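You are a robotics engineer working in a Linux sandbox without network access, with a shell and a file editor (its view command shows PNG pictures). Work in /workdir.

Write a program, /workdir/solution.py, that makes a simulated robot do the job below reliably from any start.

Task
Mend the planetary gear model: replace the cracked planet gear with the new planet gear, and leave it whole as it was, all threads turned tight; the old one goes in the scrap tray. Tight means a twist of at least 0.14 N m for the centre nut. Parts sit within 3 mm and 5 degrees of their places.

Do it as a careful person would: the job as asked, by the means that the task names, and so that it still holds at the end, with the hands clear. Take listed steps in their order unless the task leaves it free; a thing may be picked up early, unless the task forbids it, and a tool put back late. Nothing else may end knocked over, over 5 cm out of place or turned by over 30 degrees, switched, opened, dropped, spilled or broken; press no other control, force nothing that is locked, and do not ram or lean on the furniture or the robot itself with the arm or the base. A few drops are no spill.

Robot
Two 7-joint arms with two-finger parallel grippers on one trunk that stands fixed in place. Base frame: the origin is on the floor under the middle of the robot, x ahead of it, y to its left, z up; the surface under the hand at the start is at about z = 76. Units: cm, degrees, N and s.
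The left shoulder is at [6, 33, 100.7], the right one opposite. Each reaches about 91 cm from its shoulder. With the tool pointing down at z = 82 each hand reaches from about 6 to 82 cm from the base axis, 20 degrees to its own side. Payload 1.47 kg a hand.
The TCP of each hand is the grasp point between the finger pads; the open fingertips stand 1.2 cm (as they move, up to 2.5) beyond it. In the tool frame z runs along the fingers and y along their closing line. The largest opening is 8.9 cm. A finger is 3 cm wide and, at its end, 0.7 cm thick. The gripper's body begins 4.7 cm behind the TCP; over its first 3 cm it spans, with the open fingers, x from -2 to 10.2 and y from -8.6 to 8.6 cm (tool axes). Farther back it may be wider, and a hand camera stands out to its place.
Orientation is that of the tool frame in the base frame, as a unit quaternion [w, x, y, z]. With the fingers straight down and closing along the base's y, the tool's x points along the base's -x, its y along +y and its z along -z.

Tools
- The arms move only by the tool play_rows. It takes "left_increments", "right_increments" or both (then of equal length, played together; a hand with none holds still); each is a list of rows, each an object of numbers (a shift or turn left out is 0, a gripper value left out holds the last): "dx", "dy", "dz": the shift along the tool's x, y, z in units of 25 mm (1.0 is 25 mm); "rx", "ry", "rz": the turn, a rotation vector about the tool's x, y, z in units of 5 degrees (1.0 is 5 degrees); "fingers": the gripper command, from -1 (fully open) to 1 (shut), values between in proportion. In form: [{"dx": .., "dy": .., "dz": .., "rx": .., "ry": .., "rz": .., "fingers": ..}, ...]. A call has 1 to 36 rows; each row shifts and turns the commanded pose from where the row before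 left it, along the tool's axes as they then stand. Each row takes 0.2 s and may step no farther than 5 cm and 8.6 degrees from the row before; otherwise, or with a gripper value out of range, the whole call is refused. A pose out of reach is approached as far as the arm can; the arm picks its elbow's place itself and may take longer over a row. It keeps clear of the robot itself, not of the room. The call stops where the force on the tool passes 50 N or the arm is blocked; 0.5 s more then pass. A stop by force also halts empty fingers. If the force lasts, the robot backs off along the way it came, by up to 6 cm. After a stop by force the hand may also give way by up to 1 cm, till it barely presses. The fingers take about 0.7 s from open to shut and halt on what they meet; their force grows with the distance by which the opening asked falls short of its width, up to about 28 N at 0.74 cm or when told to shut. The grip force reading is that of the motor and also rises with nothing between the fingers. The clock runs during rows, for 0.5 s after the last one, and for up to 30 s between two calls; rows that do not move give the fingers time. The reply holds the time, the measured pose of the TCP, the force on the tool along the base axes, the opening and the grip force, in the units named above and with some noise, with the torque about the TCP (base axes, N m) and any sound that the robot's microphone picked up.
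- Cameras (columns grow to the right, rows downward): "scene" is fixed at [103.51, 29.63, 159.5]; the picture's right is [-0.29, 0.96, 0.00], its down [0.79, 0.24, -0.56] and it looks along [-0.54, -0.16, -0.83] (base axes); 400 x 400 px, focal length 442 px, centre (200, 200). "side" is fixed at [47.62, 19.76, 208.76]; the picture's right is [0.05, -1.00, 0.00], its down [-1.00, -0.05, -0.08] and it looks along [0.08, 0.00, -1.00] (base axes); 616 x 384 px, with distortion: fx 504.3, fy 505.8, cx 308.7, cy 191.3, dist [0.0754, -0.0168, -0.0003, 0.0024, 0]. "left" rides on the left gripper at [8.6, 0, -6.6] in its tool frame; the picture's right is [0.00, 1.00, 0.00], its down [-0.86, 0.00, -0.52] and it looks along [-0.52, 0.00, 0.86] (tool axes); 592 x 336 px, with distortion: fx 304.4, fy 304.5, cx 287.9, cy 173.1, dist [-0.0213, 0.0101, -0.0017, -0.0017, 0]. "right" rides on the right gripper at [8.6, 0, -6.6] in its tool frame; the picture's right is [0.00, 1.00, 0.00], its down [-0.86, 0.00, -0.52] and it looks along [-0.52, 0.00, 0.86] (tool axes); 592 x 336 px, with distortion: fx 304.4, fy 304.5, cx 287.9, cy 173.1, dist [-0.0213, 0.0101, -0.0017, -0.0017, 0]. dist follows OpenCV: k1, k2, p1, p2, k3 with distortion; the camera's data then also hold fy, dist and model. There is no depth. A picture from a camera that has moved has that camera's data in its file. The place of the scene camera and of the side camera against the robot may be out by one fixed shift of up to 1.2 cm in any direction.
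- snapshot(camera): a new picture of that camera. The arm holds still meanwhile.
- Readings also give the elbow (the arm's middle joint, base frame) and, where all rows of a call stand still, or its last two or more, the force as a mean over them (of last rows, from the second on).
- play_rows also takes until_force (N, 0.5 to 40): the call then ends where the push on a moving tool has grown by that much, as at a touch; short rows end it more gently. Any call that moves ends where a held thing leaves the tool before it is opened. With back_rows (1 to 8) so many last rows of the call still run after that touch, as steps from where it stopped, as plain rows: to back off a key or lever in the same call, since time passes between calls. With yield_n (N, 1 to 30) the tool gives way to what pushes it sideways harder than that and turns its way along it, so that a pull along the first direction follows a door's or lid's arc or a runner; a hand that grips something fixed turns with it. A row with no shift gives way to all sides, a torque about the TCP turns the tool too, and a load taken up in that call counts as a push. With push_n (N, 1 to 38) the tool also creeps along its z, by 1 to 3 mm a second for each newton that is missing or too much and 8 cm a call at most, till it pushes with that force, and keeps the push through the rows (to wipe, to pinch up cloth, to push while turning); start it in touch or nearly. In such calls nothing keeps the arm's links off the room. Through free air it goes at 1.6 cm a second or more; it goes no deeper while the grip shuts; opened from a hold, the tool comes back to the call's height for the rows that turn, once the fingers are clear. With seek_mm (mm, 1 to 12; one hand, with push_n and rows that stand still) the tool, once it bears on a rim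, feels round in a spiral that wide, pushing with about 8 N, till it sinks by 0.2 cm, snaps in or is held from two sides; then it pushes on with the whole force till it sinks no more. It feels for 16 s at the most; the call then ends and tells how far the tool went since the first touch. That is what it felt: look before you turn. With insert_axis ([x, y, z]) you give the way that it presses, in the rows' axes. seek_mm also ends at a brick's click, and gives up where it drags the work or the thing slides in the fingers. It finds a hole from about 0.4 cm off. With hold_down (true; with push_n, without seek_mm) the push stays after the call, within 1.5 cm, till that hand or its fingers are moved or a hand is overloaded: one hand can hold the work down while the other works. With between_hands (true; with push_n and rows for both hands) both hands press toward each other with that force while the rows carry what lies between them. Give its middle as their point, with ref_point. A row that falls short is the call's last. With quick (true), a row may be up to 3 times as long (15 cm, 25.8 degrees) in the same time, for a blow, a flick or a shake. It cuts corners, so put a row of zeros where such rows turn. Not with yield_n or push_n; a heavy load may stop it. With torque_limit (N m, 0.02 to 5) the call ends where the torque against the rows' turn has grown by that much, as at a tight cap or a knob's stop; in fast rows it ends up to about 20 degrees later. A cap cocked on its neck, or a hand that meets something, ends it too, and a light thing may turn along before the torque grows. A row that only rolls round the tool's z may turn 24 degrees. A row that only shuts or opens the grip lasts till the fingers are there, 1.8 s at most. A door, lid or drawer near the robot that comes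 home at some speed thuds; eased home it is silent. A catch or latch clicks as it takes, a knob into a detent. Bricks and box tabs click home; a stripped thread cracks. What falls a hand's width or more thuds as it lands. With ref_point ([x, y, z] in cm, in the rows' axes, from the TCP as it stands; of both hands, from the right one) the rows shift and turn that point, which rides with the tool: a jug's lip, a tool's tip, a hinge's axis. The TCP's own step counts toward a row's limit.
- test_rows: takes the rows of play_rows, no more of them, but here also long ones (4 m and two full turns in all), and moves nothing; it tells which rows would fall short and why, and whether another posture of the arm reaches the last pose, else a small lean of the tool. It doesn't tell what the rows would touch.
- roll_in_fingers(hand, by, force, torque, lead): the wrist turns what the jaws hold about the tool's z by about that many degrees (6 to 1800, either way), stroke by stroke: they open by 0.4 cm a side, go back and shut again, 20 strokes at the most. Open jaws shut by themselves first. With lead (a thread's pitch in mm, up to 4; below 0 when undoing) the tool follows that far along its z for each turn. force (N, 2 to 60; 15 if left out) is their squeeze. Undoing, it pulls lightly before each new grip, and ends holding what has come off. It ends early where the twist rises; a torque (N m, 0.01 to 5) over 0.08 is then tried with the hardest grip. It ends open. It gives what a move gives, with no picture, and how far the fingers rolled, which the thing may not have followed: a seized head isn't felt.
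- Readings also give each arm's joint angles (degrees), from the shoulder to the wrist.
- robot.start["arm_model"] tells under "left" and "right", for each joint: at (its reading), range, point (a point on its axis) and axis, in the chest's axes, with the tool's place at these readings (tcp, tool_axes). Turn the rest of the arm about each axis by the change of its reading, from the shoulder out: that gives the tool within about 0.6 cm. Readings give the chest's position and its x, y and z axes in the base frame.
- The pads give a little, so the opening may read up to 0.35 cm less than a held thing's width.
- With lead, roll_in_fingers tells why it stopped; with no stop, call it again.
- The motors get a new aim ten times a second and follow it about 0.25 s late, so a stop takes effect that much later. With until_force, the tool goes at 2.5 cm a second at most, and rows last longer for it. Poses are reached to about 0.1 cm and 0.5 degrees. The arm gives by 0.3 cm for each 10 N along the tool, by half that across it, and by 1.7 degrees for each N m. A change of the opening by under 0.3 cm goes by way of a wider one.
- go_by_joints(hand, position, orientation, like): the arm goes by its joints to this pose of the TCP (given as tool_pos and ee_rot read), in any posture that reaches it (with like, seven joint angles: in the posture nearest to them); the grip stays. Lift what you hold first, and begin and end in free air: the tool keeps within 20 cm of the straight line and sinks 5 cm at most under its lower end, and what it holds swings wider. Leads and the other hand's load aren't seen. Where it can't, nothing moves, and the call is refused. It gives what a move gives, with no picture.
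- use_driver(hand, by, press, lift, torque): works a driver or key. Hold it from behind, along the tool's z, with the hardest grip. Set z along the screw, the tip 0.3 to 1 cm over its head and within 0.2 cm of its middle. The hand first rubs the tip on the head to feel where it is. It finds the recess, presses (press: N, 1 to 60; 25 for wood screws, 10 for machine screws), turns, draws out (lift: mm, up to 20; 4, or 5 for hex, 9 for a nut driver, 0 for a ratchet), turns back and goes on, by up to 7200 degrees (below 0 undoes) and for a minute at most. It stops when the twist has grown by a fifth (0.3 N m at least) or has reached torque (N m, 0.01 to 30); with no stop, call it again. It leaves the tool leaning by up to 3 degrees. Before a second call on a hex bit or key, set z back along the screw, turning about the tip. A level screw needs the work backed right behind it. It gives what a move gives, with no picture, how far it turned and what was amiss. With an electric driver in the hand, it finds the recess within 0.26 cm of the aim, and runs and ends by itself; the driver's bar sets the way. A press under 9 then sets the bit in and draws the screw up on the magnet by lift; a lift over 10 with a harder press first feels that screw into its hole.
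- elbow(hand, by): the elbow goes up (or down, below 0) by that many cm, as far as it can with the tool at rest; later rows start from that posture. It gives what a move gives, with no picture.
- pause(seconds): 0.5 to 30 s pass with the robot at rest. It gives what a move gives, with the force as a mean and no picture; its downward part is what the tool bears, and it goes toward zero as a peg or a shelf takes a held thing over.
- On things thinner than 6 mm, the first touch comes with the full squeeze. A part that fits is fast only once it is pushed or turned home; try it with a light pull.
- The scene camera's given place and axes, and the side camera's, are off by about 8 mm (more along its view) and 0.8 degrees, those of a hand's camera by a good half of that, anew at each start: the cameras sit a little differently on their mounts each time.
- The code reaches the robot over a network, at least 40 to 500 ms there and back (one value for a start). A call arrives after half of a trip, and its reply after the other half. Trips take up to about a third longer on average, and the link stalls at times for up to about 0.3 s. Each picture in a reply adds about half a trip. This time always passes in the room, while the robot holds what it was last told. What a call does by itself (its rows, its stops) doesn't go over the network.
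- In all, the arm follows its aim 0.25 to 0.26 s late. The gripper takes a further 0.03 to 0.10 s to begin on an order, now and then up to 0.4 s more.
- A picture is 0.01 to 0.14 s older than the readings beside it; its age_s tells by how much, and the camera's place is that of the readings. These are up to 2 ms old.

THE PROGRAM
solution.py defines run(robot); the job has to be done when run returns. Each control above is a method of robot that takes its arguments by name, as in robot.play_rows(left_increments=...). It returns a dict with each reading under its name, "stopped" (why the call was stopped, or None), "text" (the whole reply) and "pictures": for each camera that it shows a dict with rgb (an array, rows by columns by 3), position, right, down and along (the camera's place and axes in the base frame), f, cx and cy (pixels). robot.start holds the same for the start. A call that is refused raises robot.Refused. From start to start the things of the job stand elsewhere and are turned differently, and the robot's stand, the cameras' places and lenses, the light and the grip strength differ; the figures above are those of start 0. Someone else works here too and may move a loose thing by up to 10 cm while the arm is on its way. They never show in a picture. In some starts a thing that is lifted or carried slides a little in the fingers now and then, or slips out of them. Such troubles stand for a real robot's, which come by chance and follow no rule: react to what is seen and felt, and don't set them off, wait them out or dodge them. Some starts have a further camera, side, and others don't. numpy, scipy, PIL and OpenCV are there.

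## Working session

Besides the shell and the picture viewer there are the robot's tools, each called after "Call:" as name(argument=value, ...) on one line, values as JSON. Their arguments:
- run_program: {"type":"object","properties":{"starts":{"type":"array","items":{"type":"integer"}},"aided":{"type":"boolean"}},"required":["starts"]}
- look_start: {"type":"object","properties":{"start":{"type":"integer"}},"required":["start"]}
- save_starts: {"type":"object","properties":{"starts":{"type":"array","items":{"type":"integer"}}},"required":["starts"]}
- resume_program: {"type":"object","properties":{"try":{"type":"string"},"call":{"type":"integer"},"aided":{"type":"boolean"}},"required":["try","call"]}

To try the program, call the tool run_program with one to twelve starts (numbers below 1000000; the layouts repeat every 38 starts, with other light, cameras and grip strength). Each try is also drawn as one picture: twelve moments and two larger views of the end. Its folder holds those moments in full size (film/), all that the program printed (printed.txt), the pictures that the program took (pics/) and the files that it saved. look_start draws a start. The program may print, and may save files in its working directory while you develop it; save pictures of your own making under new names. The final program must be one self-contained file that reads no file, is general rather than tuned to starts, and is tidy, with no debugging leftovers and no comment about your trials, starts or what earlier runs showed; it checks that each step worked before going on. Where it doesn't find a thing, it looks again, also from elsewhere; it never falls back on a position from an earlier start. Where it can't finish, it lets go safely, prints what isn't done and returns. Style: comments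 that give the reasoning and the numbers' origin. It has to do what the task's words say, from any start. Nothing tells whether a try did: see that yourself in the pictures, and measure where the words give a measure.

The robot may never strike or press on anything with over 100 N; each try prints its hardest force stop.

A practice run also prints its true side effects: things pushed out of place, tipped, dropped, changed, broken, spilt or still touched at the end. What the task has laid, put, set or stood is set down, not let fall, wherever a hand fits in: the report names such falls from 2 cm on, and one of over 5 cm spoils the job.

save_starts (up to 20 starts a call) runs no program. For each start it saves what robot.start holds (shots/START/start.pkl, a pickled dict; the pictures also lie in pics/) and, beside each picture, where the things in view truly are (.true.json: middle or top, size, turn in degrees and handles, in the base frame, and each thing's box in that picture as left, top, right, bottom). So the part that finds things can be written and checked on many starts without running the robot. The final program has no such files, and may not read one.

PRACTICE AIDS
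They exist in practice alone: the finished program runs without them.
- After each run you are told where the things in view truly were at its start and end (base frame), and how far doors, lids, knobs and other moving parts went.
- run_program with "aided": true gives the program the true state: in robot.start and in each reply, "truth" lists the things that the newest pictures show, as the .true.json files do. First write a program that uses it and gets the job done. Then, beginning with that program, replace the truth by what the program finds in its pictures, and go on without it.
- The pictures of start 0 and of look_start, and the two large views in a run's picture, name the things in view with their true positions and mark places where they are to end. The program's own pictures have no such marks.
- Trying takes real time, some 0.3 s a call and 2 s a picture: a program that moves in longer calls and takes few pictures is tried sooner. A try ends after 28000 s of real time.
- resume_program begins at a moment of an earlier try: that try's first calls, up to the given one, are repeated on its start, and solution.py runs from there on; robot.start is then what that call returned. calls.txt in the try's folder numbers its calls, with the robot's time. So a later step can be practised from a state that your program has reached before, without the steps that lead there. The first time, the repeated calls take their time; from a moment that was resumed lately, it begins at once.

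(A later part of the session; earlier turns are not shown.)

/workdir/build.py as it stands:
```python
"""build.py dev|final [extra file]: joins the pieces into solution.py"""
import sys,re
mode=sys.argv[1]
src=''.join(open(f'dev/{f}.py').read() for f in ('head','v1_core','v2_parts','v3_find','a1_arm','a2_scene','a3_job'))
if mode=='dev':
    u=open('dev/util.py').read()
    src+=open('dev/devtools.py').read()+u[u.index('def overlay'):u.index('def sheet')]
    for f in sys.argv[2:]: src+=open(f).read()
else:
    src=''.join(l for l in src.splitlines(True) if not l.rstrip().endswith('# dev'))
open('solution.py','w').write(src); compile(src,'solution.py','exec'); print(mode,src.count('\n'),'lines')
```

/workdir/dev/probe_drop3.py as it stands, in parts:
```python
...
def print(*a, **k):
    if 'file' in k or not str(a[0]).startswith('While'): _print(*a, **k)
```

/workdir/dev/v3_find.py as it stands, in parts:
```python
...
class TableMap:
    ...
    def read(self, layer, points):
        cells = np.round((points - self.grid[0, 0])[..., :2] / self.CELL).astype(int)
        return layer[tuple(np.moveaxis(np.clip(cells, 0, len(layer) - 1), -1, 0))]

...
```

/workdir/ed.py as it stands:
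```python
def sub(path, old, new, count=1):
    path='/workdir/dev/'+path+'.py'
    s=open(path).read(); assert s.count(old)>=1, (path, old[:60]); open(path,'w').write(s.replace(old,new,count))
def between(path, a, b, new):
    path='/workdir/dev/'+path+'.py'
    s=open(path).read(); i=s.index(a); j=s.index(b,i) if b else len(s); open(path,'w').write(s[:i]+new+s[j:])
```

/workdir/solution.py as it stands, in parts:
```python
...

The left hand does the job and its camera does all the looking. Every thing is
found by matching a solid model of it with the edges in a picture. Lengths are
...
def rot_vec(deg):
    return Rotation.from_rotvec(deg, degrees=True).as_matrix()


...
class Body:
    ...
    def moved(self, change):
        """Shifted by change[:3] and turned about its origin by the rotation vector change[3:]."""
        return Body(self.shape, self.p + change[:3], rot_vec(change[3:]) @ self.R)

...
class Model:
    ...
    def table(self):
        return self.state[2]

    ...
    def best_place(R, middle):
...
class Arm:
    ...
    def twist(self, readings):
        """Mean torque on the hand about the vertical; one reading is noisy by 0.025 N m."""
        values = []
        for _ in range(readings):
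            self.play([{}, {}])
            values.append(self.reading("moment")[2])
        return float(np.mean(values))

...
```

```bash
cd /workdir && python build.py final && awk 'length>108{print FILENAME": "FNR": "length}' solution.py; python -m pyflakes solution.py 2>&1 | head; grep -n -i -E "note\(|dev_|# dev|open\(|pickle|imwrite|truth|trial|practice|earlier run|start [0-9]" solution.py; python - <<'E'
import ast,re
src=open('/workdir/solution.py').read(); t=ast.parse(src)
names=[n.name for n in ast.walk(t) if isinstance(n,(ast.FunctionDef,ast.ClassDef))]
for n in t.body:
    if isinstance(n,ast.Assign):
        for x in ast.walk(n.targets[0]):
            if isinstance(x,ast.Name): names.append(x.id)
print('used once:',[n for n in set(names) if len(re.findall(r'\b'+n+r'\b',src))<2])
E
sed -n 1,125p dev/v3_find.py
```

```text
final 2049 lines
python3.13: No module named pyflakes
674:                trial = best_place(rot_vec(random.normal(size=3) * spread) @ R, middle)
675:                if trial[0] > score or not spread:
676:                    score, R, middle = trial
used once: ['run']


# ---------------------------------------------------------------------------
# Finding things in a picture
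# ---------------------------------------------------------------------------

def edge_score(view, bodies, hiding=()):
    """Mean strength, 0 to 1, of the picture's edges right under the bodies' outlines."""
    strengths = []
    for body in bodies:
        local, normals, creases = view.visible_edges(body, hiding)
        if (~creases).any():
            offset, contrast = view.nearest_edges(
                view.project(body.to_base(local[~creases])), normals[~creases], 2)
            strengths.extend(contrast / (contrast + 8) * np.exp(-0.5 * offset ** 2))
    return sum(strengths) / max(len(strengths), 15)


def colour_share(view, body, hue, hiding=()):
    """The share of the body's visible top that has this hue."""
    steps = np.linspace(-body.shape.radius, body.shape.radius, 31)
    local = np.stack(np.meshgrid(steps, steps, [0.0]), -1).reshape(-1, 3)
    local[:, 2] = body.shape.top_over(local)
    points = body.to_base(local[np.isfinite(local[:, 2])])
    points = points[view.in_frame(view.project(points))]
    for other in [*hiding, *view.in_hand]:
        points = points[~other.hides(points, view.p)]
    if len(points) < 10:
        return 0.0
    return float(view.sample(view.likeness(hue), view.project(points)[None]).mean())


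def fit_body(view, guess, sigma, hiding=(), reaches=(5, 3, 2, 1.5)):
    """The body near `guess` that fits the picture, and the share of its outline that is there."""
    change, shares = fit_edges([view], lambda x, _: ([guess.moved(x)], list(hiding)),
                               np.zeros(6), sigma, reaches)
    return guess.moved(change), shares[0]


def evidence(view, hue, centre, radius, cell):
    """The level plane through `centre` as grid points and an image of edge direction and colour."""
    grid, top, seen = view.from_above(view.smooth, centre, radius, cell)
    colour = view.from_above(view.likeness(hue), centre, radius, cell)[1]
    # Squared, an edge's direction no longer depends on which of its sides is the brighter.
    field = (slopes(top) ** 2).sum(2) / ((np.abs(slopes(top)) ** 2).sum(2) + 40.0 ** 2)
    image = np.dstack([field.real, field.imag, colour]) * seen[..., None]
    return grid, cv2.GaussianBlur(image.astype(np.float32), (0, 0), 1)


def slopes(image):
    return cv2.Sobel(image, cv2.CV_32F, 0, 1) + 1j * cv2.Sobel(image, cv2.CV_32F, 1, 0)


def match(image, outline, inside):
    """For each shift, how well an evidence image shows this outline, coloured inside only."""
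    fill = inside / inside.sum() - 0.5 * ~inside / (~inside).sum()
    template = np.dstack([outline.real, outline.imag, 0.6 * fill]).astype(np.float32)
    return cv2.matchTemplate(image, template, cv2.TM_CCORR)


def likely_poses(view, thing, centre, radius, count=4):
    """Upright poses on the level through `centre` at which outline and colour match best."""
    cell = max(0.1, radius / 200, thing.shape.radius / 30)
    half = int((thing.shape.radius + 0.8) / cell)
    grid, image = evidence(view, thing.hue, centre + [0, 0, thing.face], radius + half * cell, cell)
    rim, tangents, _ = thing.shape.edges(np.array([0, 0, 1e3]))
    on_face = np.abs(rim[:, 2] - thing.face) < 0.45
    rim, tangents = rim[on_face], tangents[on_face]
    patch = grid[:2 * half + 1, :2 * half + 1] - grid[half, half]
    turns = int(np.ceil(np.radians(thing.period) * thing.shape.radius / (2 * cell)))
    yaws = np.linspace(0, thing.period, turns, endpoint=False)
    scores = []
    for yaw in yaws:
        outline = np.zeros(patch.shape[:2], complex)
        cells = np.round(turned(rim[:, :2], yaw) / cell).astype(int) + half
        np.add.at(outline, tuple(cells.T), -(turned(tangents[:, :2], yaw) @ [1, 1j]) ** 2 / len(rim))
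        scores.append(match(image, outline, np.isfinite(thing.shape.top_over(patch @ rot_z(yaw)))))
    best, best_yaw = np.max(scores, 0), yaws[np.argmax(scores, 0)]
    grid = grid[half:-half, half:-half]
    poses = []
    for _ in range(count):
        peak = np.unravel_index(best.argmax(), best.shape)
        poses.append(Body(thing.shape, at_height(grid[peak], centre[2]), float(best_yaw[peak])))
        best[np.linalg.norm(grid - grid[peak], axis=2) < thing.shape.radius] = -np.inf
    return poses


def tumbled_poses(views, part, centre, floor):
    """Poses in any attitude, within 3 cm of `centre` and over floor(points), that suit the views."""
    cell, shape = 0.15, part.shape
    cloud = shape.cloud - shape.middle
    half = int(1.3 * np.linalg.norm(cloud, axis=1).max() / cell) + 3
    steps = np.arange(-3, 3.01, cell)
    places = centre + np.stack(np.meshgrid(steps, steps, steps), -1).reshape(-1, 3)
    places = places[places[:, 2] > floor(places) + 0.3]
    reach = round(6 / cell)

    def cells(view, points, origin):
        """Where the points' rays cross the level plane through `centre`, in cells from origin's."""
        rays = np.vstack([points, origin]) - view.p
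        flat = rays[:, :2] * (centre[2] - view.p[2]) / rays[:, 2:] / cell
        return np.round(flat[:-1] - flat[-1]).astype(int)

    images = [evidence(view, part.hue, centre, (reach + half) * cell, cell)[1] for view in views]
    shifts = [tuple((np.clip(cells(view, places, centre), -reach, reach) + reach).T) for view in views]

    def best_place(R, middle):
        total = 0
        for view, image, shift in zip(views, images, shifts):
            mask = np.zeros((2 * half + 1,) * 2, np.float32)
            mask[tuple((np.clip(cells(view, middle + cloud @ R.T, middle), -half, half) + half).T)] = 1
            mask = cv2.morphologyEx(mask, cv2.MORPH_CLOSE, np.ones((3, 3)))
            outline = slopes(cv2.GaussianBlur(mask, (0, 0), 0.8)) ** 2
            total = total + match(image, outline / np.abs(outline).sum(), mask > 0)[shift]
        return total.max(), R, places[total.argmax()]

    # The less symmetric the part, the more attitudes it takes to get within about 15 degrees.
    random = np.random.default_rng(0)
    attitudes = Rotation.from_quat(random.normal(size=(int(200 + 4 * part.period), 4))).as_matrix()
    ranked = sorted((best_place(R, centre) for R in attitudes), key=lambda found: -found[0])
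    poses = []
    for score, R, middle in ranked:
        if all(R[:, 2] @ pose.R[:, 2] < 0.87 for pose in poses):
            for spread in np.repeat([0, 10, 5, 2.5], [1, 20, 15, 10]):
                trial = best_place(rot_vec(random.normal(size=3) * spread) @ R, middle)
```

```bash
cd /workdir && cat > /tmp/e.py <<'E'
import sys; sys.path.insert(0,'/workdir')
from ed import *
sub('head','''The left hand does the job and its camera does all the looking.''','''Nut, collar, crank and spider come off the post and are laid on bare table. The
cracked gear goes into the scrap tray, the new one onto its pin, the four parts go
back in reverse order, and the nut is tightened by its twist. A fresh look checks
each step, which is begun again if a part has slid, fallen or been moved.

The left hand does the job and its camera does all the looking.''')
sub('v3_find','''                trial = best_place(rot_vec(random.normal(size=3) * spread) @ R, middle)
                if trial[0] > score or not spread:
                    score, R, middle = trial''','''                nearby = best_place(rot_vec(random.normal(size=3) * spread) @ R, middle)
                if nearby[0] > score or not spread:
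                    score, R, middle = nearby''')
E
python /tmp/e.py && python build.py final && head -24 solution.py && md5sum solution.py && cp -r dev dev_bak7 && cp solution.py final_a.py
```

```text
final 2054 lines
"""Replace the cracked planet gear of the planetary gear model.

Nut, collar, crank and spider come off the post and are laid on bare table. The
cracked gear goes into the scrap tray, the new one onto its pin, the four parts go
back in reverse order, and the nut is tightened by its twist. A fresh look checks
each step, which is begun again if a part has slid, fallen or been moved.

The left hand does the job and its camera does all the looking. Every thing is
found by matching a solid model of it with the edges in a picture. Lengths are
in cm and angles in degrees. The sizes of the parts were measured on the model.
"""
from contextlib import suppress
from dataclasses import dataclass
from itertools import product

import cv2
import numpy as np
from scipy.spatial.transform import Rotation

NOMINAL_TABLE = 76.0  # as the task gives it; the survey measures it


# ---------------------------------------------------------------------------
# Small geometry helpers
f53de44d6b79d5b5c5d9c2ca537958db  solution.py
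```

Call:
run_program(starts=[300,301,302,303,304,305,306,307,308,309,310,311])

```text
start 300: the program ran to its end; ended at 1038 s after 662 calls; force stops 0; side effects: none; picture: runs/042_start300/film.png
truly, at the start (base frame, cm): planet carrier middle [56.8, 16.0, 80.3], turned -90.0 degrees; sun gear middle [56.8, 16.0, 81.3], turned -90.0 degrees; planet gear middle [53.6, -11.7, 77.2], turned 117.0 degrees; planet gear middle [59.7, 17.7, 80.0], turned -42.0 degrees; planet gear middle [53.9, 17.7, 80.1], turned 174.0 degrees; three-armed spider middle [56.8, 15.2, 81.7], turned -90.0 degrees; sun crank middle [58.8, 14.8, 84.2], turned -30.0 degrees; crank collar middle [56.8, 16.0, 84.3], turned -90.0 degrees; centre nut middle [56.8, 16.0, 85.6], turned -90.0 degrees; cracked planet gear middle [56.8, 12.6, 80.0], turned 102.0 degrees; scrap tray top [64.3, 36.5, 76.4], turned -106.0 degrees; dust cloth middle [46.2, -30.1, 76.1]; planetary gear board middle [56.0, 16.0, 81.0], turned -90.0 degrees; scrap tray middle [64.3, 36.5, 77.5], turned -106.0 degrees
truly, at the end (base frame, cm): planet carrier middle [56.9, 16.0, 80.3], turned -90.0 degrees; sun gear middle [56.9, 16.0, 81.3], turned -90.0 degrees; planet gear middle [56.9, 12.7, 80.0], turned 55.0 degrees; planet gear middle [59.8, 17.7, 80.0], turned -41.0 degrees; planet gear middle [54.0, 17.7, 80.1], turned 174.0 degrees; three-armed spider middle [56.9, 15.2, 81.7], turned -90.0 degrees; sun crank middle [59.0, 14.9, 84.2], turned -30.0 degrees; crank collar middle [56.9, 16.0, 84.3], turned -84.0 degrees; centre nut middle [56.9, 16.0, 85.6], turned -89.0 degrees; cracked planet gear middle [64.5, 36.6, 77.5], turned 104.0 degrees; scrap tray top [64.3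, 36.5, 76.4], turned -106.0 degrees; scrap tray middle [64.3, 36.5, 77.5], turned -106.0 degrees; planetary gear board middle [56.1, 16.0, 81.0], turned -90.0 degrees; dust cloth middle [46.2, -30.1, 76.1]
truly, parts that move: cam crank turns from 0 (shut) to 360 (open) degrees: -0 at the start, -0 to -0 on the way, -0 at the end
The gear model is mended.

start 301: the program ran to its end; ended at 960 s after 622 calls; force stops 0; side effects: none; picture: runs/042_start301/film.png
truly, at the start (base frame, cm): planet carrier middle [61.8, 16.0, 80.3], turned -90.0 degrees; sun gear middle [61.8, 16.0, 81.3], turned -90.0 degrees; planet gear middle [62.7, -4.0, 77.2], turned -107.0 degrees; planet gear middle [64.7, 17.7, 80.0], turned -42.0 degrees; planet gear middle [58.9, 17.7, 80.1], turned 174.0 degrees; three-armed spider middle [61.8, 15.1, 81.7], turned -90.0 degrees; sun crank middle [63.8, 14.8, 84.2], turned -30.0 degrees; crank collar middle [61.8, 16.0, 84.3], turned -90.0 degrees; centre nut middle [61.8, 16.0, 85.6], turned -90.0 degrees; cracked planet gear middle [61.8, 12.6, 80.0], turned 102.0 degrees; scrap tray top [72.8, 37.8, 76.4], turned -75.0 degrees; dust cloth middle [51.2, -30.2, 76.1]
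truly, at the end (base frame, cm): planet carrier middle [61.8, 16.0, 80.3], turned -89.0 degrees; sun gear middle [61.8, 16.0, 81.3], turned -88.0 degrees; planet gear middle [61.8, 12.6, 80.0], turned -162.0 degrees; planet gear middle [64.7, 17.7, 80.0], turned -43.0 degrees; planet gear middle [58.8, 17.6, 80.1], turned 173.0 degrees; three-armed spider middle [61.8, 15.1, 81.7], turned -89.0 degrees; sun crank middle [63.9, 14.9, 84.2], turned -28.0 degrees; centre nut middle [61.8, 16.0, 85.6], turned -142.0 degrees; cracked planet gear middle [72.9, 37.7, 77.5], turned 103.0 degrees; scrap tray top [72.8, 37.8, 76.4], turned -75.0 degrees; scrap tray middle [72.8, 37.8, 77.5], turned -75.0 degrees; planetary gear board middle [61.0, 16.0, 81.0], turned -90.0 degrees; dust cloth middle [51.2, -30.2, 76.1]
truly, parts that move: cam follower slides from -40 (shut) to 12 (open) mm: -0.6 at the start, -0.6 to -0.6 on the way, -0.6 at the end
The gear model is mended.

start 302: the program ran to its end; ended at 1176 s after 690 calls; force stops 0; side effects: none; picture: runs/042_start302/film.png
truly, at the start (base frame, cm): planet carrier middle [61.8, 21.0, 80.3], turned -90.0 degrees; sun gear middle [61.8, 21.0, 81.3], turned -90.0 degrees; planet gear middle [57.9, -3.7, 77.2], turned -180.0 degrees; planet gear middle [64.7, 22.7, 80.0], turned -42.0 degrees; planet gear middle [58.9, 22.7, 80.1], turned 174.0 degrees; three-armed spider middle [61.8, 20.1, 81.7], turned -90.0 degrees; sun crank middle [63.8, 19.8, 84.2], turned -30.0 degrees; crank collar middle [61.8, 21.0, 84.3], turned -90.0 degrees; centre nut middle [61.8, 21.0, 85.6], turned -90.0 degrees; cracked planet gear middle [61.8, 17.6, 80.0], turned 102.0 degrees; scrap tray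 top [66.1, 42.1, 76.4], turned -55.0 degrees; dust cloth middle [51.2, -25.2, 76.1]; planetary gear board middle [61.0, 21.0, 81.0], turned -90.0 degrees
truly, at the end (base frame, cm): planet carrier middle [61.8, 21.0, 80.3], turned -91.0 degrees; sun gear middle [61.8, 21.0, 81.3], turned -89.0 degrees; planet gear middle [61.7, 17.6, 80.0], turned 101.0 degrees; planet gear middle [64.7, 22.6, 80.0], turned -44.0 degrees; planet gear middle [58.9, 22.7, 80.1], turned 172.0 degrees; three-armed spider middle [61.8, 20.1, 81.7], turned -91.0 degrees; sun crank middle [63.8, 19.8, 84.2], turned -29.0 degrees; crank collar middle [61.8, 21.0, 84.3], turned -80.0 degrees; centre nut middle [61.8, 21.0, 85.6], turned -88.0 degrees; cracked planet gear middle [66.3, 42.3, 77.5], turned 100.0 degrees; scrap tray top [66.1, 42.1, 76.4], turned -55.0 degrees; scrap tray middle [66.1, 42.1, 77.5], turned -55.0 degrees; planetary gear board middle [61.0, 21.0, 81.0], turned -91.0 degrees; dust cloth middle [51.2, -25.2, 76.1]
truly, parts that move: cam crank turns from 0 (shut) to 360 (open) degrees: -0 at the start, -0 to -0 on the way, -0 at the end; cam follower slides from -40 (shut) to 12 (open) mm: -0.6 at the start, -0.6 to -0.6 on the way, -0.6 at the end
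While putting the crank collar on: the fingers missed the crank collar; trying again.
The gear model is mended.

start 303: the program ran to its end; ended at 1182 s after 663 calls; force stops 0; side effects: none; picture: runs/042_start303/film.png
truly, at the start (base frame, cm): planet carrier middle [56.8, 26.0, 80.3], turned -90.0 degrees; sun gear middle [56.8, 26.0, 81.3], turned -90.0 degrees; planet gear middle [41.9, 12.4, 77.2], turned -172.0 degrees; planet gear middle [59.7, 27.7, 80.0], turned -42.0 degrees; planet gear middle [53.9, 27.7, 80.1], turned 174.0 degrees; three-armed spider middle [56.8, 25.1, 81.7], turned -90.0 degrees; sun crank middle [58.8, 24.8, 84.2], turned -30.0 degrees; crank collar middle [56.8, 26.0, 84.3], turned -90.0 degrees; centre nut middle [56.8, 26.0, 85.6], turned -90.0 degrees; cracked planet gear middle [56.8, 22.6, 80.0], turned 102.0 degrees; scrap tray top [65.5, 45.5, 76.4], turned -122.0 degrees; dust cloth middle [46.2, -20.2, 76.1]; planetary gear board middle [56.0, 26.0, 81.0], turned -90.0 degrees
truly, at the end (base frame, cm): planet carrier middle [56.9, 26.0, 80.3], turned -91.0 degrees; sun gear middle [56.9, 26.0, 81.3], turned -91.0 degrees; planet gear middle [56.9, 22.7, 80.0], turned 103.0 degrees; planet gear middle [59.9, 27.7, 80.0], turned -42.0 degrees; planet gear middle [54.0, 27.8, 80.1], turned 174.0 degrees; three-armed spider middle [56.9, 25.2, 81.7], turned -91.0 degrees; sun crank middle [59.0, 24.8, 84.2], turned -31.0 degrees; crank collar middle [56.9, 26.0, 84.3], turned -81.0 degrees; centre nut middle [56.9, 26.0, 85.6], turned -87.0 degrees; cracked planet gear middle [65.8, 45.4, 77.5], turned 101.0 degrees; scrap tray top [65.5, 45.5, 76.4], turned -122.0 degrees;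 scrap tray middle [65.5, 45.5, 77.5], turned -122.0 degrees; planetary gear board middle [56.1, 26.0, 81.0], turned -90.0 degrees; dust cloth middle [46.2, -20.2, 76.1]; finished geneva sample middle [55.5, -58.0, 79.8], turned -90.0 degrees
truly, parts that move: cam follower slides from -40 (shut) to 12 (open) mm: -0.6 at the start, -0.6 to -0.6 on the way, -0.6 at the end
While scrapping the cracked gear: the part has left the fingers; trying again.
The gear model is mended.

start 304: the program ran to its end; ended at 1231 s after 742 calls; force stops 0; side effects: none; picture: runs/042_start304/film.png
truly, at the start (base frame, cm): planet carrier middle [61.8, 16.0, 80.3], turned -90.0 degrees; sun gear middle [61.8, 16.0, 81.3], turned -90.0 degrees; planet gear middle [60.1, -5.0, 77.2], turned 108.0 degrees; planet gear middle [64.7, 17.7, 80.0], turned -42.0 degrees; planet gear middle [58.9, 17.7, 80.1], turned 174.0 degrees; three-armed spider middle [61.8, 15.2, 81.7], turned -90.0 degrees; sun crank middle [63.8, 14.8, 84.2], turned -30.0 degrees; crank collar middle [61.8, 16.0, 84.3], turned -90.0 degrees; centre nut middle [61.8, 16.0, 85.6], turned -90.0 degrees; cracked planet gear middle [61.8, 12.6, 80.0], turned 102.0 degrees; scrap tray top [75.2, 37.6, 76.4], turned -65.0 degrees; planetary gear board middle [61.0, 16.0, 81.0], turned -90.0 degrees; dust cloth middle [51.2, -30.1, 76.1]
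truly, at the end (base frame, cm): planet carrier middle [62.1, 16.1, 80.3], turned -92.0 degrees; sun gear middle [62.0, 16.1, 81.3], turned -91.0 degrees; planet gear middle [62.0, 12.7, 80.0], turned 53.0 degrees; planet gear middle [65.0, 17.7, 80.0], turned -43.0 degrees; planet gear middle [59.2, 17.8, 80.1], turned 173.0 degrees; three-armed spider middle [62.0, 15.2, 81.7], turned -92.0 degrees; sun crank middle [64.1, 14.8, 84.2], turned -31.0 degrees; crank collar middle [62.0, 16.1, 84.3], turned -83.0 degrees; centre nut middle [62.0, 16.1, 85.6], turned -145.0 degrees; cracked planet gear middle [75.2, 37.5, 77.5], turned 106.0 degrees; scrap tray top [75.2, 37.6, 76.4], turned -65.0 degrees; scrap tray middle [75.2, 37.6, 77.5], turned -65.0 degrees; planetary gear board middle [61.2, 16.1, 81.0], turned -91.0 degrees; dust cloth middle [51.2, -30.1, 76.1]
truly, parts that move: cam crank turns from 0 (shut) to 360 (open) degrees: -0 at the start, -0 to -0 on the way, -0 at the end; cam follower slides from -40 (shut) to 12 (open) mm: -0.6 at the start, -0.6 to -0.6 on the way, -0.6 at the end
The gear model is mended.

start 305: the program ran to its end; ended at 1048 s after 635 calls; force stops 0; side effects: none; picture: runs/042_start305/film.png
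truly, at the start (base frame, cm): planet carrier middle [71.8, 16.0, 80.3], turned -90.0 degrees; sun gear middle [71.8, 16.0, 81.3], turned -90.0 degrees; planet gear middle [70.8, -12.3, 77.2], turned 156.0 degrees; planet gear middle [74.7, 17.7, 80.0], turned -42.0 degrees; planet gear middle [68.9, 17.7, 80.1], turned 174.0 degrees; three-armed spider middle [71.8, 15.1, 81.7], turned -90.0 degrees; sun crank middle [73.8, 14.8, 84.2], turned -30.0 degrees; crank collar middle [71.8, 16.0, 84.3], turned -90.0 degrees; centre nut middle [71.8, 16.0, 85.6], turned -90.0 degrees; cracked planet gear middle [71.8, 12.6, 80.0], turned 102.0 degrees; scrap tray top [74.6, 37.0, 76.4], turned -90.0 degrees; dust cloth middle [61.2, -30.2, 76.1]
truly, at the end (base frame, cm): planet carrier middle [71.7, 16.0, 80.3], turned -89.0 degrees; sun gear middle [71.8, 16.0, 81.3], turned -89.0 degrees; planet gear middle [71.8, 12.6, 80.0], turned 78.0 degrees; planet gear middle [74.6, 17.7, 80.0], turned -43.0 degrees; planet gear middle [68.8, 17.6, 80.1], turned 174.0 degrees; three-armed spider middle [71.7, 15.1, 81.7], turned -89.0 degrees; sun crank middle [73.8, 14.8, 84.2], turned -29.0 degrees; crank collar middle [71.8, 16.0, 84.3], turned -80.0 degrees; centre nut middle [71.8, 16.0, 85.6], turned -92.0 degrees; cracked planet gear middle [74.6, 37.1, 77.5], turned 103.0 degrees; scrap tray top [74.6, 37.0, 76.4], turned -90.0 degrees; scrap tray middle [74.6, 37.0, 77.5], turned -90.0 degrees; planetary gear board middle [71.0, 16.0, 81.0], turned -90.0 degrees; dust cloth middle [61.2, -30.2, 76.1]
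truly, parts that move: cam crank turns from 0 (shut) to 360 (open) degrees: -0 at the start, -0 to -0 on the way, -0 at the end
While putting the new planet gear on: the new planet gear needs another grip; trying again.
While putting the sun crank on: the left hand was stopped; trying again.
The gear model is mended.

start 306: the program ran to its end; ended at 1035 s after 682 calls; force stops 0; side effects: none; picture: runs/042_start306/film.png
truly, at the start (base frame, cm): planet carrier middle [61.8, 26.0, 80.3], turned -90.0 degrees; sun gear middle [61.8, 26.0, 81.3], turned -90.0 degrees; planet gear middle [70.6, 10.6, 77.2], turned -146.0 degrees; planet gear middle [64.7, 27.7, 80.0], turned -42.0 degrees; planet gear middle [58.9, 27.7, 80.1], turned 174.0 degrees; three-armed spider middle [61.8, 25.2, 81.7], turned -90.0 degrees; sun crank middle [63.8, 24.8, 84.2], turned -30.0 degrees; crank collar middle [61.8, 26.0, 84.3], turned -90.0 degrees; centre nut middle [61.8, 26.0, 85.6], turned -90.0 degrees; cracked planet gear middle [61.8, 22.6, 80.0], turned 102.0 degrees; scrap tray top [77.4, 38.7, 76.4], turned -83.0 degrees; dust cloth middle [51.2, -20.1, 76.1]; planetary gear board middle [61.0, 26.0, 81.0], turned -90.0 degrees
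truly, at the end (base frame, cm): planet carrier middle [61.7, 26.0, 80.3], turned -90.0 degrees; sun gear middle [61.8, 26.0, 81.3], turned -89.0 degrees; planet gear middle [61.7, 22.7, 80.0], turned 150.0 degrees; planet gear middle [64.7, 27.7, 80.0], turned -43.0 degrees; planet gear middle [58.8, 27.7, 80.1], turned 174.0 degrees; three-armed spider middle [61.7, 25.2, 81.7], turned -90.0 degrees; sun crank middle [63.8, 24.9, 84.2], turned -29.0 degrees; centre nut middle [61.8, 26.0, 85.6], turned -89.0 degrees; cracked planet gear middle [76.2, 38.7, 77.5], turned 43.0 degrees; scrap tray top [77.4, 38.7, 76.4], turned -83.0 degrees; scrap tray middle [77.4, 38.7, 77.5], turned -83.0 degrees; planetary gear board middle [61.0, 26.0, 81.0], turned -90.0 degrees; dust cloth middle [51.2, -20.1, 76.1]; cam model middle [98.8, 8.0, 91.0], turned -90.0 degrees
While putting the crank collar on: the crank collar has slid in the fingers; trying again.
The gear model is mended.

start 307: the program ran to its end; ended at 2032 s after 809 calls; force stops 0; side effects: none; picture: runs/042_start307/film.png
truly, at the start (base frame, cm): planet carrier middle [66.8, 21.0, 80.3], turned -90.0 degrees; sun gear middle [66.8, 21.0, 81.3], turned -90.0 degrees; planet gear middle [75.8, -3.7, 77.2], turned -51.0 degrees; planet gear middle [69.7, 22.7, 80.0], turned -42.0 degrees; planet gear middle [63.9, 22.7, 80.1], turned 174.0 degrees; three-armed spider middle [66.8, 20.2, 81.7], turned -90.0 degrees; sun crank middle [68.8, 19.8, 84.2], turned -30.0 degrees; crank collar middle [66.8, 21.0, 84.3], turned -90.0 degrees; centre nut middle [66.8, 21.0, 85.6], turned -90.0 degrees; cracked planet gear middle [66.8, 17.6, 80.0], turned 102.0 degrees;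 scrap tray top [74.0, 44.5, 76.4], turned -64.0 degrees; planetary gear board middle [66.0, 21.0, 81.0], turned -90.0 degrees; dust cloth middle [56.2, -25.1, 76.1]; scrap tray middle [74.0, 44.5, 77.5], turned -64.0 degrees
truly, at the end (base frame, cm): planet carrier middle [66.9, 21.0, 80.4], turned -94.0 degrees; sun gear middle [66.9, 21.0, 81.3], turned -109.0 degrees; planet gear middle [75.8, -3.7, 77.2], turned -51.0 degrees; planet gear middle [70.0, 22.5, 80.1], turned -35.0 degrees; planet gear middle [64.1, 22.9, 80.0], turned -178.0 degrees; three-armed spider middle [66.9, 2.7, 76.5], turned -93.0 degrees; sun crank middle [51.8, 21.0, 77.7], turned -37.0 degrees; crank collar middle [53.4, 11.5, 76.5], turned -98.0 degrees; centre nut middle [63.6, 19.6, 79.4], turned 161.0 degrees; cracked planet gear middle [66.7, 17.7, 80.0], turned 110.0 degrees; scrap tray top [74.0, 44.5, 76.4], turned -64.0 degrees; dust cloth middle [56.2, -25.1, 76.1]
truly, parts that move: cam crank turns from 0 (shut) to 360 (open) degrees: -0 at the start, -0 to -0 on the way, -0 at the end; cam follower slides from -40 (shut) to 12 (open) mm: -0.6 at the start, -0.6 to -0.6 on the way, -0.6 at the end
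While taking the centre nut off: the nut has left the fingers; trying again.
While taking the centre nut off: the part has left the fingers; trying again.
While taking the centre nut off: the fingers missed the centre nut; trying again.
Opening the model first, because the centre nut is nowhere to be seen.
While taking the centre nut off: the fingers missed the centre nut; trying again.
While taking the centre nut off: the fingers missed the centre nut; trying again.
While taking the centre nut off: the fingers missed the centre nut; trying again.
While taking the centre nut off: the fingers missed the centre nut; trying again.
Stopped because the centre nut is nowhere to be seen.
Not done: taking the centre nut off; scrapping the cracked gear; putting the new planet gear on; putting the spider on; putting the sun crank on; putting the crank collar on; screwing the nut on; checking that the cracked gear is still in the tray.

start 308: the program ran to its end; ended at 1045 s after 679 calls; force stops 0; side effects: none; picture: runs/042_start308/film.png
truly, at the start (base frame, cm): planet carrier middle [66.8, 21.0, 80.3], turned -90.0 degrees; sun gear middle [66.8, 21.0, 81.3], turned -90.0 degrees; planet gear middle [55.9, 2.6, 77.2], turned -27.0 degrees; planet gear middle [69.7, 22.7, 80.0], turned -42.0 degrees; planet gear middle [63.9, 22.7, 80.1], turned 174.0 degrees; three-armed spider middle [66.8, 20.1, 81.7], turned -90.0 degrees; sun crank middle [68.8, 19.8, 84.2], turned -30.0 degrees; crank collar middle [66.8, 21.0, 84.3], turned -90.0 degrees; centre nut middle [66.8, 21.0, 85.6], turned -90.0 degrees; cracked planet gear middle [66.8, 17.6, 80.0], turned 102.0 degrees; scrap tray top [66.9, 44.0, 76.4], turned -120.0 degrees;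 dust cloth middle [56.2, -25.2, 76.1]
truly, at the end (base frame, cm): planet carrier middle [66.8, 21.0, 80.3], turned -90.0 degrees; planet gear middle [66.8, 17.6, 80.0], turned -90.0 degrees; planet gear middle [69.8, 22.6, 80.0], turned -43.0 degrees; planet gear middle [63.9, 22.7, 80.1], turned 173.0 degrees; three-armed spider middle [66.8, 20.1, 81.7], turned -90.0 degrees; sun crank middle [68.9, 19.8, 84.2], turned -31.0 degrees; centre nut middle [66.8, 21.0, 85.6], turned -151.0 degrees; cracked planet gear middle [69.2, 43.6, 77.8], turned -31.0 degrees; scrap tray top [66.9, 44.0, 76.4], turned -120.0 degrees; scrap tray middle [66.9, 44.0, 77.5], turned -120.0 degrees; planetary gear board middle [66.0, 21.0, 81.0], turned -91.0 degrees; dust cloth middle [56.2, -25.2, 76.1]
truly, parts that move: cam crank turns from 0 (shut) to 360 (open) degrees: -0 at the start, -0 to -0 on the way, -0 at the end; cam follower slides from -40 (shut) to 12 (open) mm: -0.6 at the start, -0.6 to -0.6 on the way, -0.6 at the end
While scrapping the cracked gear: the part has left the fingers; trying again.
While putting the spider on: the fingers missed the spider; trying again.
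The gear model is mended.

start 309: the program ran to its end; ended at 1123 s after 634 calls; force stops 0; side effects: none; picture: runs/042_start309/film.png
truly, at the start (base frame, cm): planet carrier middle [66.8, 16.0, 80.3], turned -90.0 degrees; sun gear middle [66.8, 16.0, 81.3], turned -90.0 degrees; planet gear middle [63.1, -9.5, 77.2], turned -61.0 degrees; planet gear middle [69.7, 17.7, 80.0], turned -42.0 degrees; planet gear middle [63.9, 17.7, 80.1], turned 174.0 degrees; three-armed spider middle [66.8, 15.2, 81.7], turned -90.0 degrees; sun crank middle [68.8, 14.8, 84.2], turned -30.0 degrees; crank collar middle [66.8, 16.0, 84.3], turned -90.0 degrees; centre nut middle [66.8, 16.0, 85.6], turned -90.0 degrees; cracked planet gear middle [66.8, 12.6, 80.0], turned 102.0 degrees; scrap tray top [73.0, 36.3, 76.4], turned -70.0 degrees
truly, at the end (base frame, cm): planet carrier middle [66.9, 16.0, 80.3], turned -90.0 degrees; sun gear middle [66.9, 16.0, 81.3], turned -88.0 degrees; planet gear middle [66.9, 12.6, 80.0], turned -115.0 degrees; planet gear middle [69.8, 17.7, 80.0], turned -43.0 degrees; planet gear middle [63.9, 17.7, 80.1], turned 173.0 degrees; three-armed spider middle [66.9, 15.2, 81.7], turned -90.0 degrees; sun crank middle [69.0, 14.9, 84.2], turned -28.0 degrees; crank collar middle [66.9, 16.0, 84.3], turned -87.0 degrees; centre nut middle [66.9, 16.0, 85.6], turned -153.0 degrees; cracked planet gear middle [72.9, 36.4, 77.5], turned 103.0 degrees; scrap tray top [73.0, 36.3, 76.4], turned -70.0 degrees; scrap tray middle [73.0, 36.3, 77.5], turned -70.0 degrees; planetary gear board middle [66.1, 16.0, 81.0], turned -90.0 degrees; dust cloth middle [56.2, -30.1, 76.1]
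The gear model is mended.

start 310: the program ran to its end; ended at 1123 s after 636 calls; force stops 0; side effects: none; picture: runs/042_start310/film.png
truly, at the start (base frame, cm): planet carrier middle [71.8, 26.0, 80.3], turned -90.0 degrees; sun gear middle [71.8, 26.0, 81.3], turned -90.0 degrees; planet gear middle [69.0, 0.5, 77.2], turned 140.0 degrees; planet gear middle [74.7, 27.7, 80.0], turned -42.0 degrees; planet gear middle [68.9, 27.7, 80.1], turned 174.0 degrees; three-armed spider middle [71.8, 25.1, 81.7], turned -90.0 degrees; sun crank middle [73.8, 24.8, 84.2], turned -30.0 degrees; crank collar middle [71.8, 26.0, 84.3], turned -90.0 degrees; centre nut middle [71.8, 26.0, 85.6], turned -90.0 degrees; cracked planet gear middle [71.8, 22.6, 80.0], turned 102.0 degrees; scrap tray top [77.7, 46.0, 76.4], turned -100.0 degrees; dust cloth middle [61.2, -20.2, 76.1]; planetary gear board middle [71.0, 26.0, 81.0], turned -90.0 degrees; scrap tray middle [77.7, 46.0, 77.5], turned -100.0 degrees
truly, at the end (base frame, cm): planet carrier middle [71.9, 26.0, 80.3], turned -91.0 degrees; sun gear middle [71.9, 26.0, 81.3], turned -91.0 degrees; planet gear middle [71.8, 22.6, 80.0], turned 53.0 degrees; planet gear middle [74.8, 27.6, 80.0], turned -43.0 degrees; planet gear middle [69.0, 27.7, 80.1], turned 173.0 degrees; three-armed spider middle [71.8, 25.2, 81.7], turned -91.0 degrees; sun crank middle [73.9, 24.8, 84.2], turned -31.0 degrees; crank collar middle [71.9, 26.0, 84.3], turned -76.0 degrees; centre nut middle [71.9, 26.0, 85.6], turned -90.0 degrees; cracked planet gear middle [76.1, 45.7, 77.5], turned -158.0 degrees; scrap tray top [77.7, 46.0, 76.4], turned -100.0 degrees; scrap tray middle [77.7, 46.0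, 77.5], turned -100.0 degrees; planetary gear board middle [71.1, 26.0, 81.0], turned -91.0 degrees
truly, parts that move: cam crank turns from 0 (shut) to 360 (open) degrees: -0 at the start, -0 to -0 on the way, -0 at the end
The gear model is mended.

start 311: the program ran to its end; ended at 1075 s after 592 calls; force stops 0; side effects: none; picture: runs/042_start311/film.png
truly, at the start (base frame, cm): planet carrier middle [61.8, 16.0, 80.3], turned -90.0 degrees; sun gear middle [61.8, 16.0, 81.3], turned -90.0 degrees; planet gear middle [60.4, 0.3, 77.2], turned -144.0 degrees; planet gear middle [64.7, 17.7, 80.0], turned -42.0 degrees; planet gear middle [58.9, 17.7, 80.1], turned 174.0 degrees; three-armed spider middle [61.8, 15.1, 81.7], turned -90.0 degrees; sun crank middle [63.8, 14.8, 84.2], turned -30.0 degrees; crank collar middle [61.8, 16.0, 84.3], turned -90.0 degrees; centre nut middle [61.8, 16.0, 85.6], turned -90.0 degrees; cracked planet gear middle [61.8, 12.6, 80.0], turned 102.0 degrees; scrap tray top [69.7, 38.8, 76.4], turned -75.0 degrees; planetary gear board middle [61.0, 16.0, 81.0], turned -90.0 degrees; dust cloth middle [51.2, -30.2, 76.1]
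truly, at the end (base frame, cm): planet carrier middle [61.8, 16.0, 80.3], turned -90.0 degrees; sun gear middle [61.8, 16.0, 81.3], turned -90.0 degrees; planet gear middle [61.8, 12.6, 80.0], turned 150.0 degrees; planet gear middle [64.7, 17.7, 80.0], turned -43.0 degrees; planet gear middle [58.9, 17.7, 80.1], turned 174.0 degrees; three-armed spider middle [61.8, 15.2, 81.7], turned -90.0 degrees; sun crank middle [63.9, 14.8, 84.2], turned -30.0 degrees; centre nut middle [61.8, 16.0, 85.6], turned -80.0 degrees; cracked planet gear middle [69.8, 38.7, 77.5], turned 105.0 degrees; scrap tray top [69.7, 38.8, 76.4], turned -75.0 degrees; scrap tray middle [69.7, 38.8, 77.5], turned -75.0 degrees; planetary gear board middle [61.0, 16.0, 81.0], turned -90.0 degrees; dust cloth middle [51.2, -30.2, 76.1]
The gear model is mended.
```

```bash
cd /workdir; head -3 runs/042_start307/calls.txt | cut -c1-250; grep -n -E "snapshot|left the tool" runs/042_start307/calls.txt | sed -n 14,50p | cut -c1-110 | awk '{printf "%s | ", $0} NR%3==0{print ""}'
```

```text
1 3.7 s go_by_joints
2 7.8 s go_by_joints
3 8.8 s play_rows
37:37 89.3 s snapshot | 39:39 93.0 s snapshot | 158:158 295.2 s snapshot | 
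160:160 298.7 s snapshot | 163:163 303.2 s snapshot | 165:165 306.6 s snapshot | 
168:168 311.3 s snapshot | 170:170 316.9 s snapshot | 172:172 321.6 s snapshot | 
174:174 326.7 s snapshot | 176:176 339.6 s snapshot | 178:178 344.4 s snapshot | 
180:180 349.5 s snapshot | 182:182 362.2 s snapshot | 184:184 366.9 s snapshot | 
186:186 371.6 s snapshot | 188:188 383.7 s snapshot | 190:190 388.5 s snapshot | 
192:192 393.5 s snapshot | 213:213 447.8 s snapshot | 218:218 458.2 s snapshot | 
220:220 463.1 s snapshot | 222:222 467.9 s snapshot | 227:227 484.8 s snapshot | 
229:229 489.7 s snapshot | 231:231 494.6 s snapshot | 233:233 506.9 s snapshot | 
235:235 512.0 s snapshot | 237:237 517.0 s snapshot | 239:239 529.7 s snapshot | 
241:241 534.5 s snapshot | 243:243 539.2 s snapshot | 245:245 551.4 s snapshot | 
247:247 556.2 s snapshot | 249:249 561.1 s snapshot | 254:254 578.3 s snapshot | 
256:256 583.0 s snapshot | 
```

```bash
cd /workdir && sed -n 135,160p runs/042_start307/calls.txt | tr '\n' '|'; python - <<'E'
import cv2,numpy as np,glob
d='/workdir/runs/042_start307/pics/'
fs=sorted(glob.glob(d+'*_left.png'),key=lambda f:int(f.split('/')[-1].split('_')[0]))
ns=[int(f.split('/')[-1].split('_')[0]) for f in fs]; print(len(ns),ns[-75:])
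ims=[]
for n in (160,163,170,172,213,218):
    im=cv2.imread(d+'%03d_left.png'%n); cv2.putText(im,str(n),(5,20),0,0.7,(0,0,255),2); ims.append(im)
cv2.imwrite('/tmp/m.png',np.vstack([np.hstack(ims[i:i+2]) for i in (0,2,4)]))
E
```

```text
135 256.3 s play_rows|136 257.5 s play_rows|137 258.8 s play_rows|138 260.0 s play_rows|139 263.8 s play_rows|140 265.1 s play_rows|141 266.9 s play_rows|142 268.1 s play_rows|143 269.7 s play_rows|144 273.4 s play_rows|145 274.7 s play_rows|146 275.9 s play_rows|147 277.2 s play_rows|148 278.5 s play_rows|149 279.7 s play_rows|150 281.1 s play_rows|151 282.4 s play_rows|152 283.9 s play_rows|153 285.3 s play_rows|154 286.7 s play_rows|155 287.9 s play_rows|156 289.4 s play_rows|157 294.9 s play_rows|158 295.2 s snapshot|159 298.3 s play_rows|160 298.7 s snapshot|208 [614, 616, 618, 623, 625, 628, 633, 635, 637, 655, 658, 660, 662, 667, 669, 671, 676, 678, 680, 686, 688, 690, 695, 697, 699, 718, 720, 722, 724, 729, 731, 733, 738, 740, 742, 748, 750, 752, 757, 759, 761, 775, 777, 779, 781, 787, 789, 791, 796, 798, 800, 805, 807, 809, 815, 817, 819, 822, 824, 826, 828, 834, 837, 840, 842, 844, 846, 852, 855, 857, 859, 862, 868, 871, 874][ WARN:0@0.009] global loadsave.cpp:275 findDecoder imread_('/workdir/runs/042_start307/pics/160_left.png'): can't open/read file: check file path/integrity
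[ WARN:0@0.009] global loadsave.cpp:275 findDecoder imread_('/workdir/runs/042_start307/pics/163_left.png'): can't open/read file: check file path/integrity
[ WARN:0@0.009] global loadsave.cpp:275 findDecoder imread_('/workdir/runs/042_start307/pics/170_left.png'): can't open/read file: check file path/integrity
[ WARN:0@0.009] global loadsave.cpp:275 findDecoder imread_('/workdir/runs/042_start307/pics/172_left.png'): can't open/read file: check file path/integrity
[ WARN:0@0.009] global loadsave.cpp:275 findDecoder imread_('/workdir/runs/042_start307/pics/213_left.png'): can't open/read file: check file path/integrity
[ WARN:0@0.009] global loadsave.cpp:275 findDecoder imread_('/workdir/runs/042_start307/pics/218_left.png'): can't open/read file: check file path/integrity
Traceback (most recent call last):
  File "<stdin>", line 8, in <module>
cv2.error: OpenCV(4.12.0) :-1: error: (-5:Bad argument) in function 'imwrite'
> Overload resolution failed:
>  - img data type = object is not supported
>  - Expected Ptr<cv::UMat> for argument 'img'
```

View /tmp/m.png

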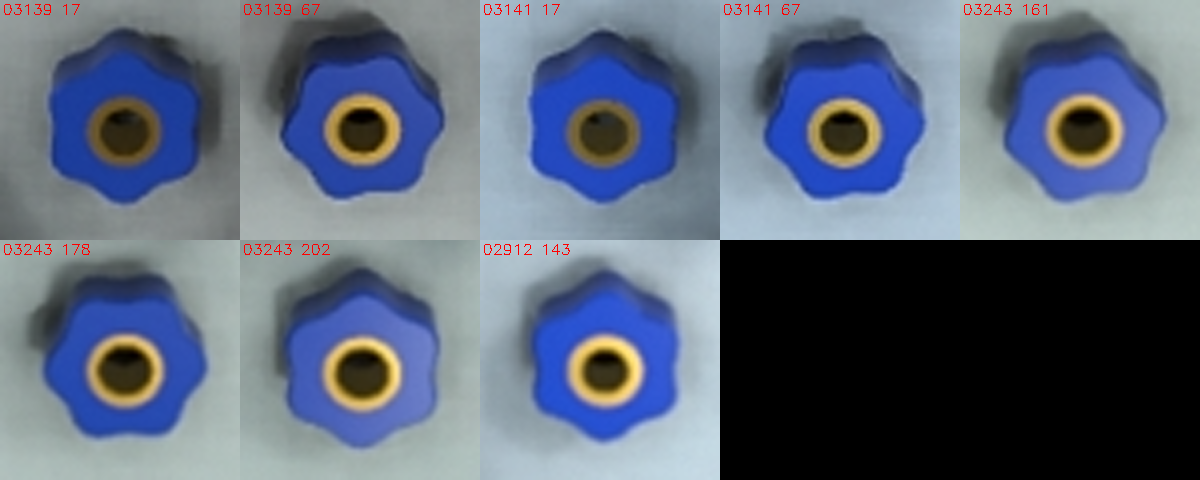

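```bash
cd /workdir && cat > /tmp/mont.py <<'E'
import cv2,numpy as np,glob,sys
d='/workdir/runs/%s/pics/'%sys.argv[1]
fs=sorted(glob.glob(d+'*_left.png'),key=lambda f:int(f.split('/')[-1].split('_')[0]))
ims=[]
for n in map(int,sys.argv[2:]):
    im=cv2.imread(fs[n]); cv2.putText(im,str(n),(5,20),0,0.7,(0,0,255),2); ims.append(im)
if len(ims)%2: ims.append(0*ims[0])
cv2.imwrite('/tmp/m2.png',np.vstack([np.hstack(ims[i:i+2]) for i in range(0,len(ims),2)]))
E
grep snapshot runs/042_start307/calls.txt | awk '{printf "%d:%s ", NR, $1}' | cut -c1-420; python /tmp/mont.py 042_start307 16 17 18 19 21 22
```

```text
1:5 2:7 3:10 4:12 5:14 6:16 7:18 8:20 9:24 10:26 11:29 12:31 13:34 14:37 15:39 16:158 17:160 18:163 19:165 20:168 21:170 22:172 23:174 24:176 25:178 26:180 27:182 28:184 29:186 30:188 31:190 32:192 33:213 34:218 35:220 36:222 37:227 38:229 39:231 40:233 41:235 42:237 43:239 44:241 45:243 46:245 47:247 48:249 49:254 50:256 51:258 52:263 53:265 54:267 55:285 56:287 57:289 58:291 59:296 60:298 61:300 62:302 63:304 64:30
```

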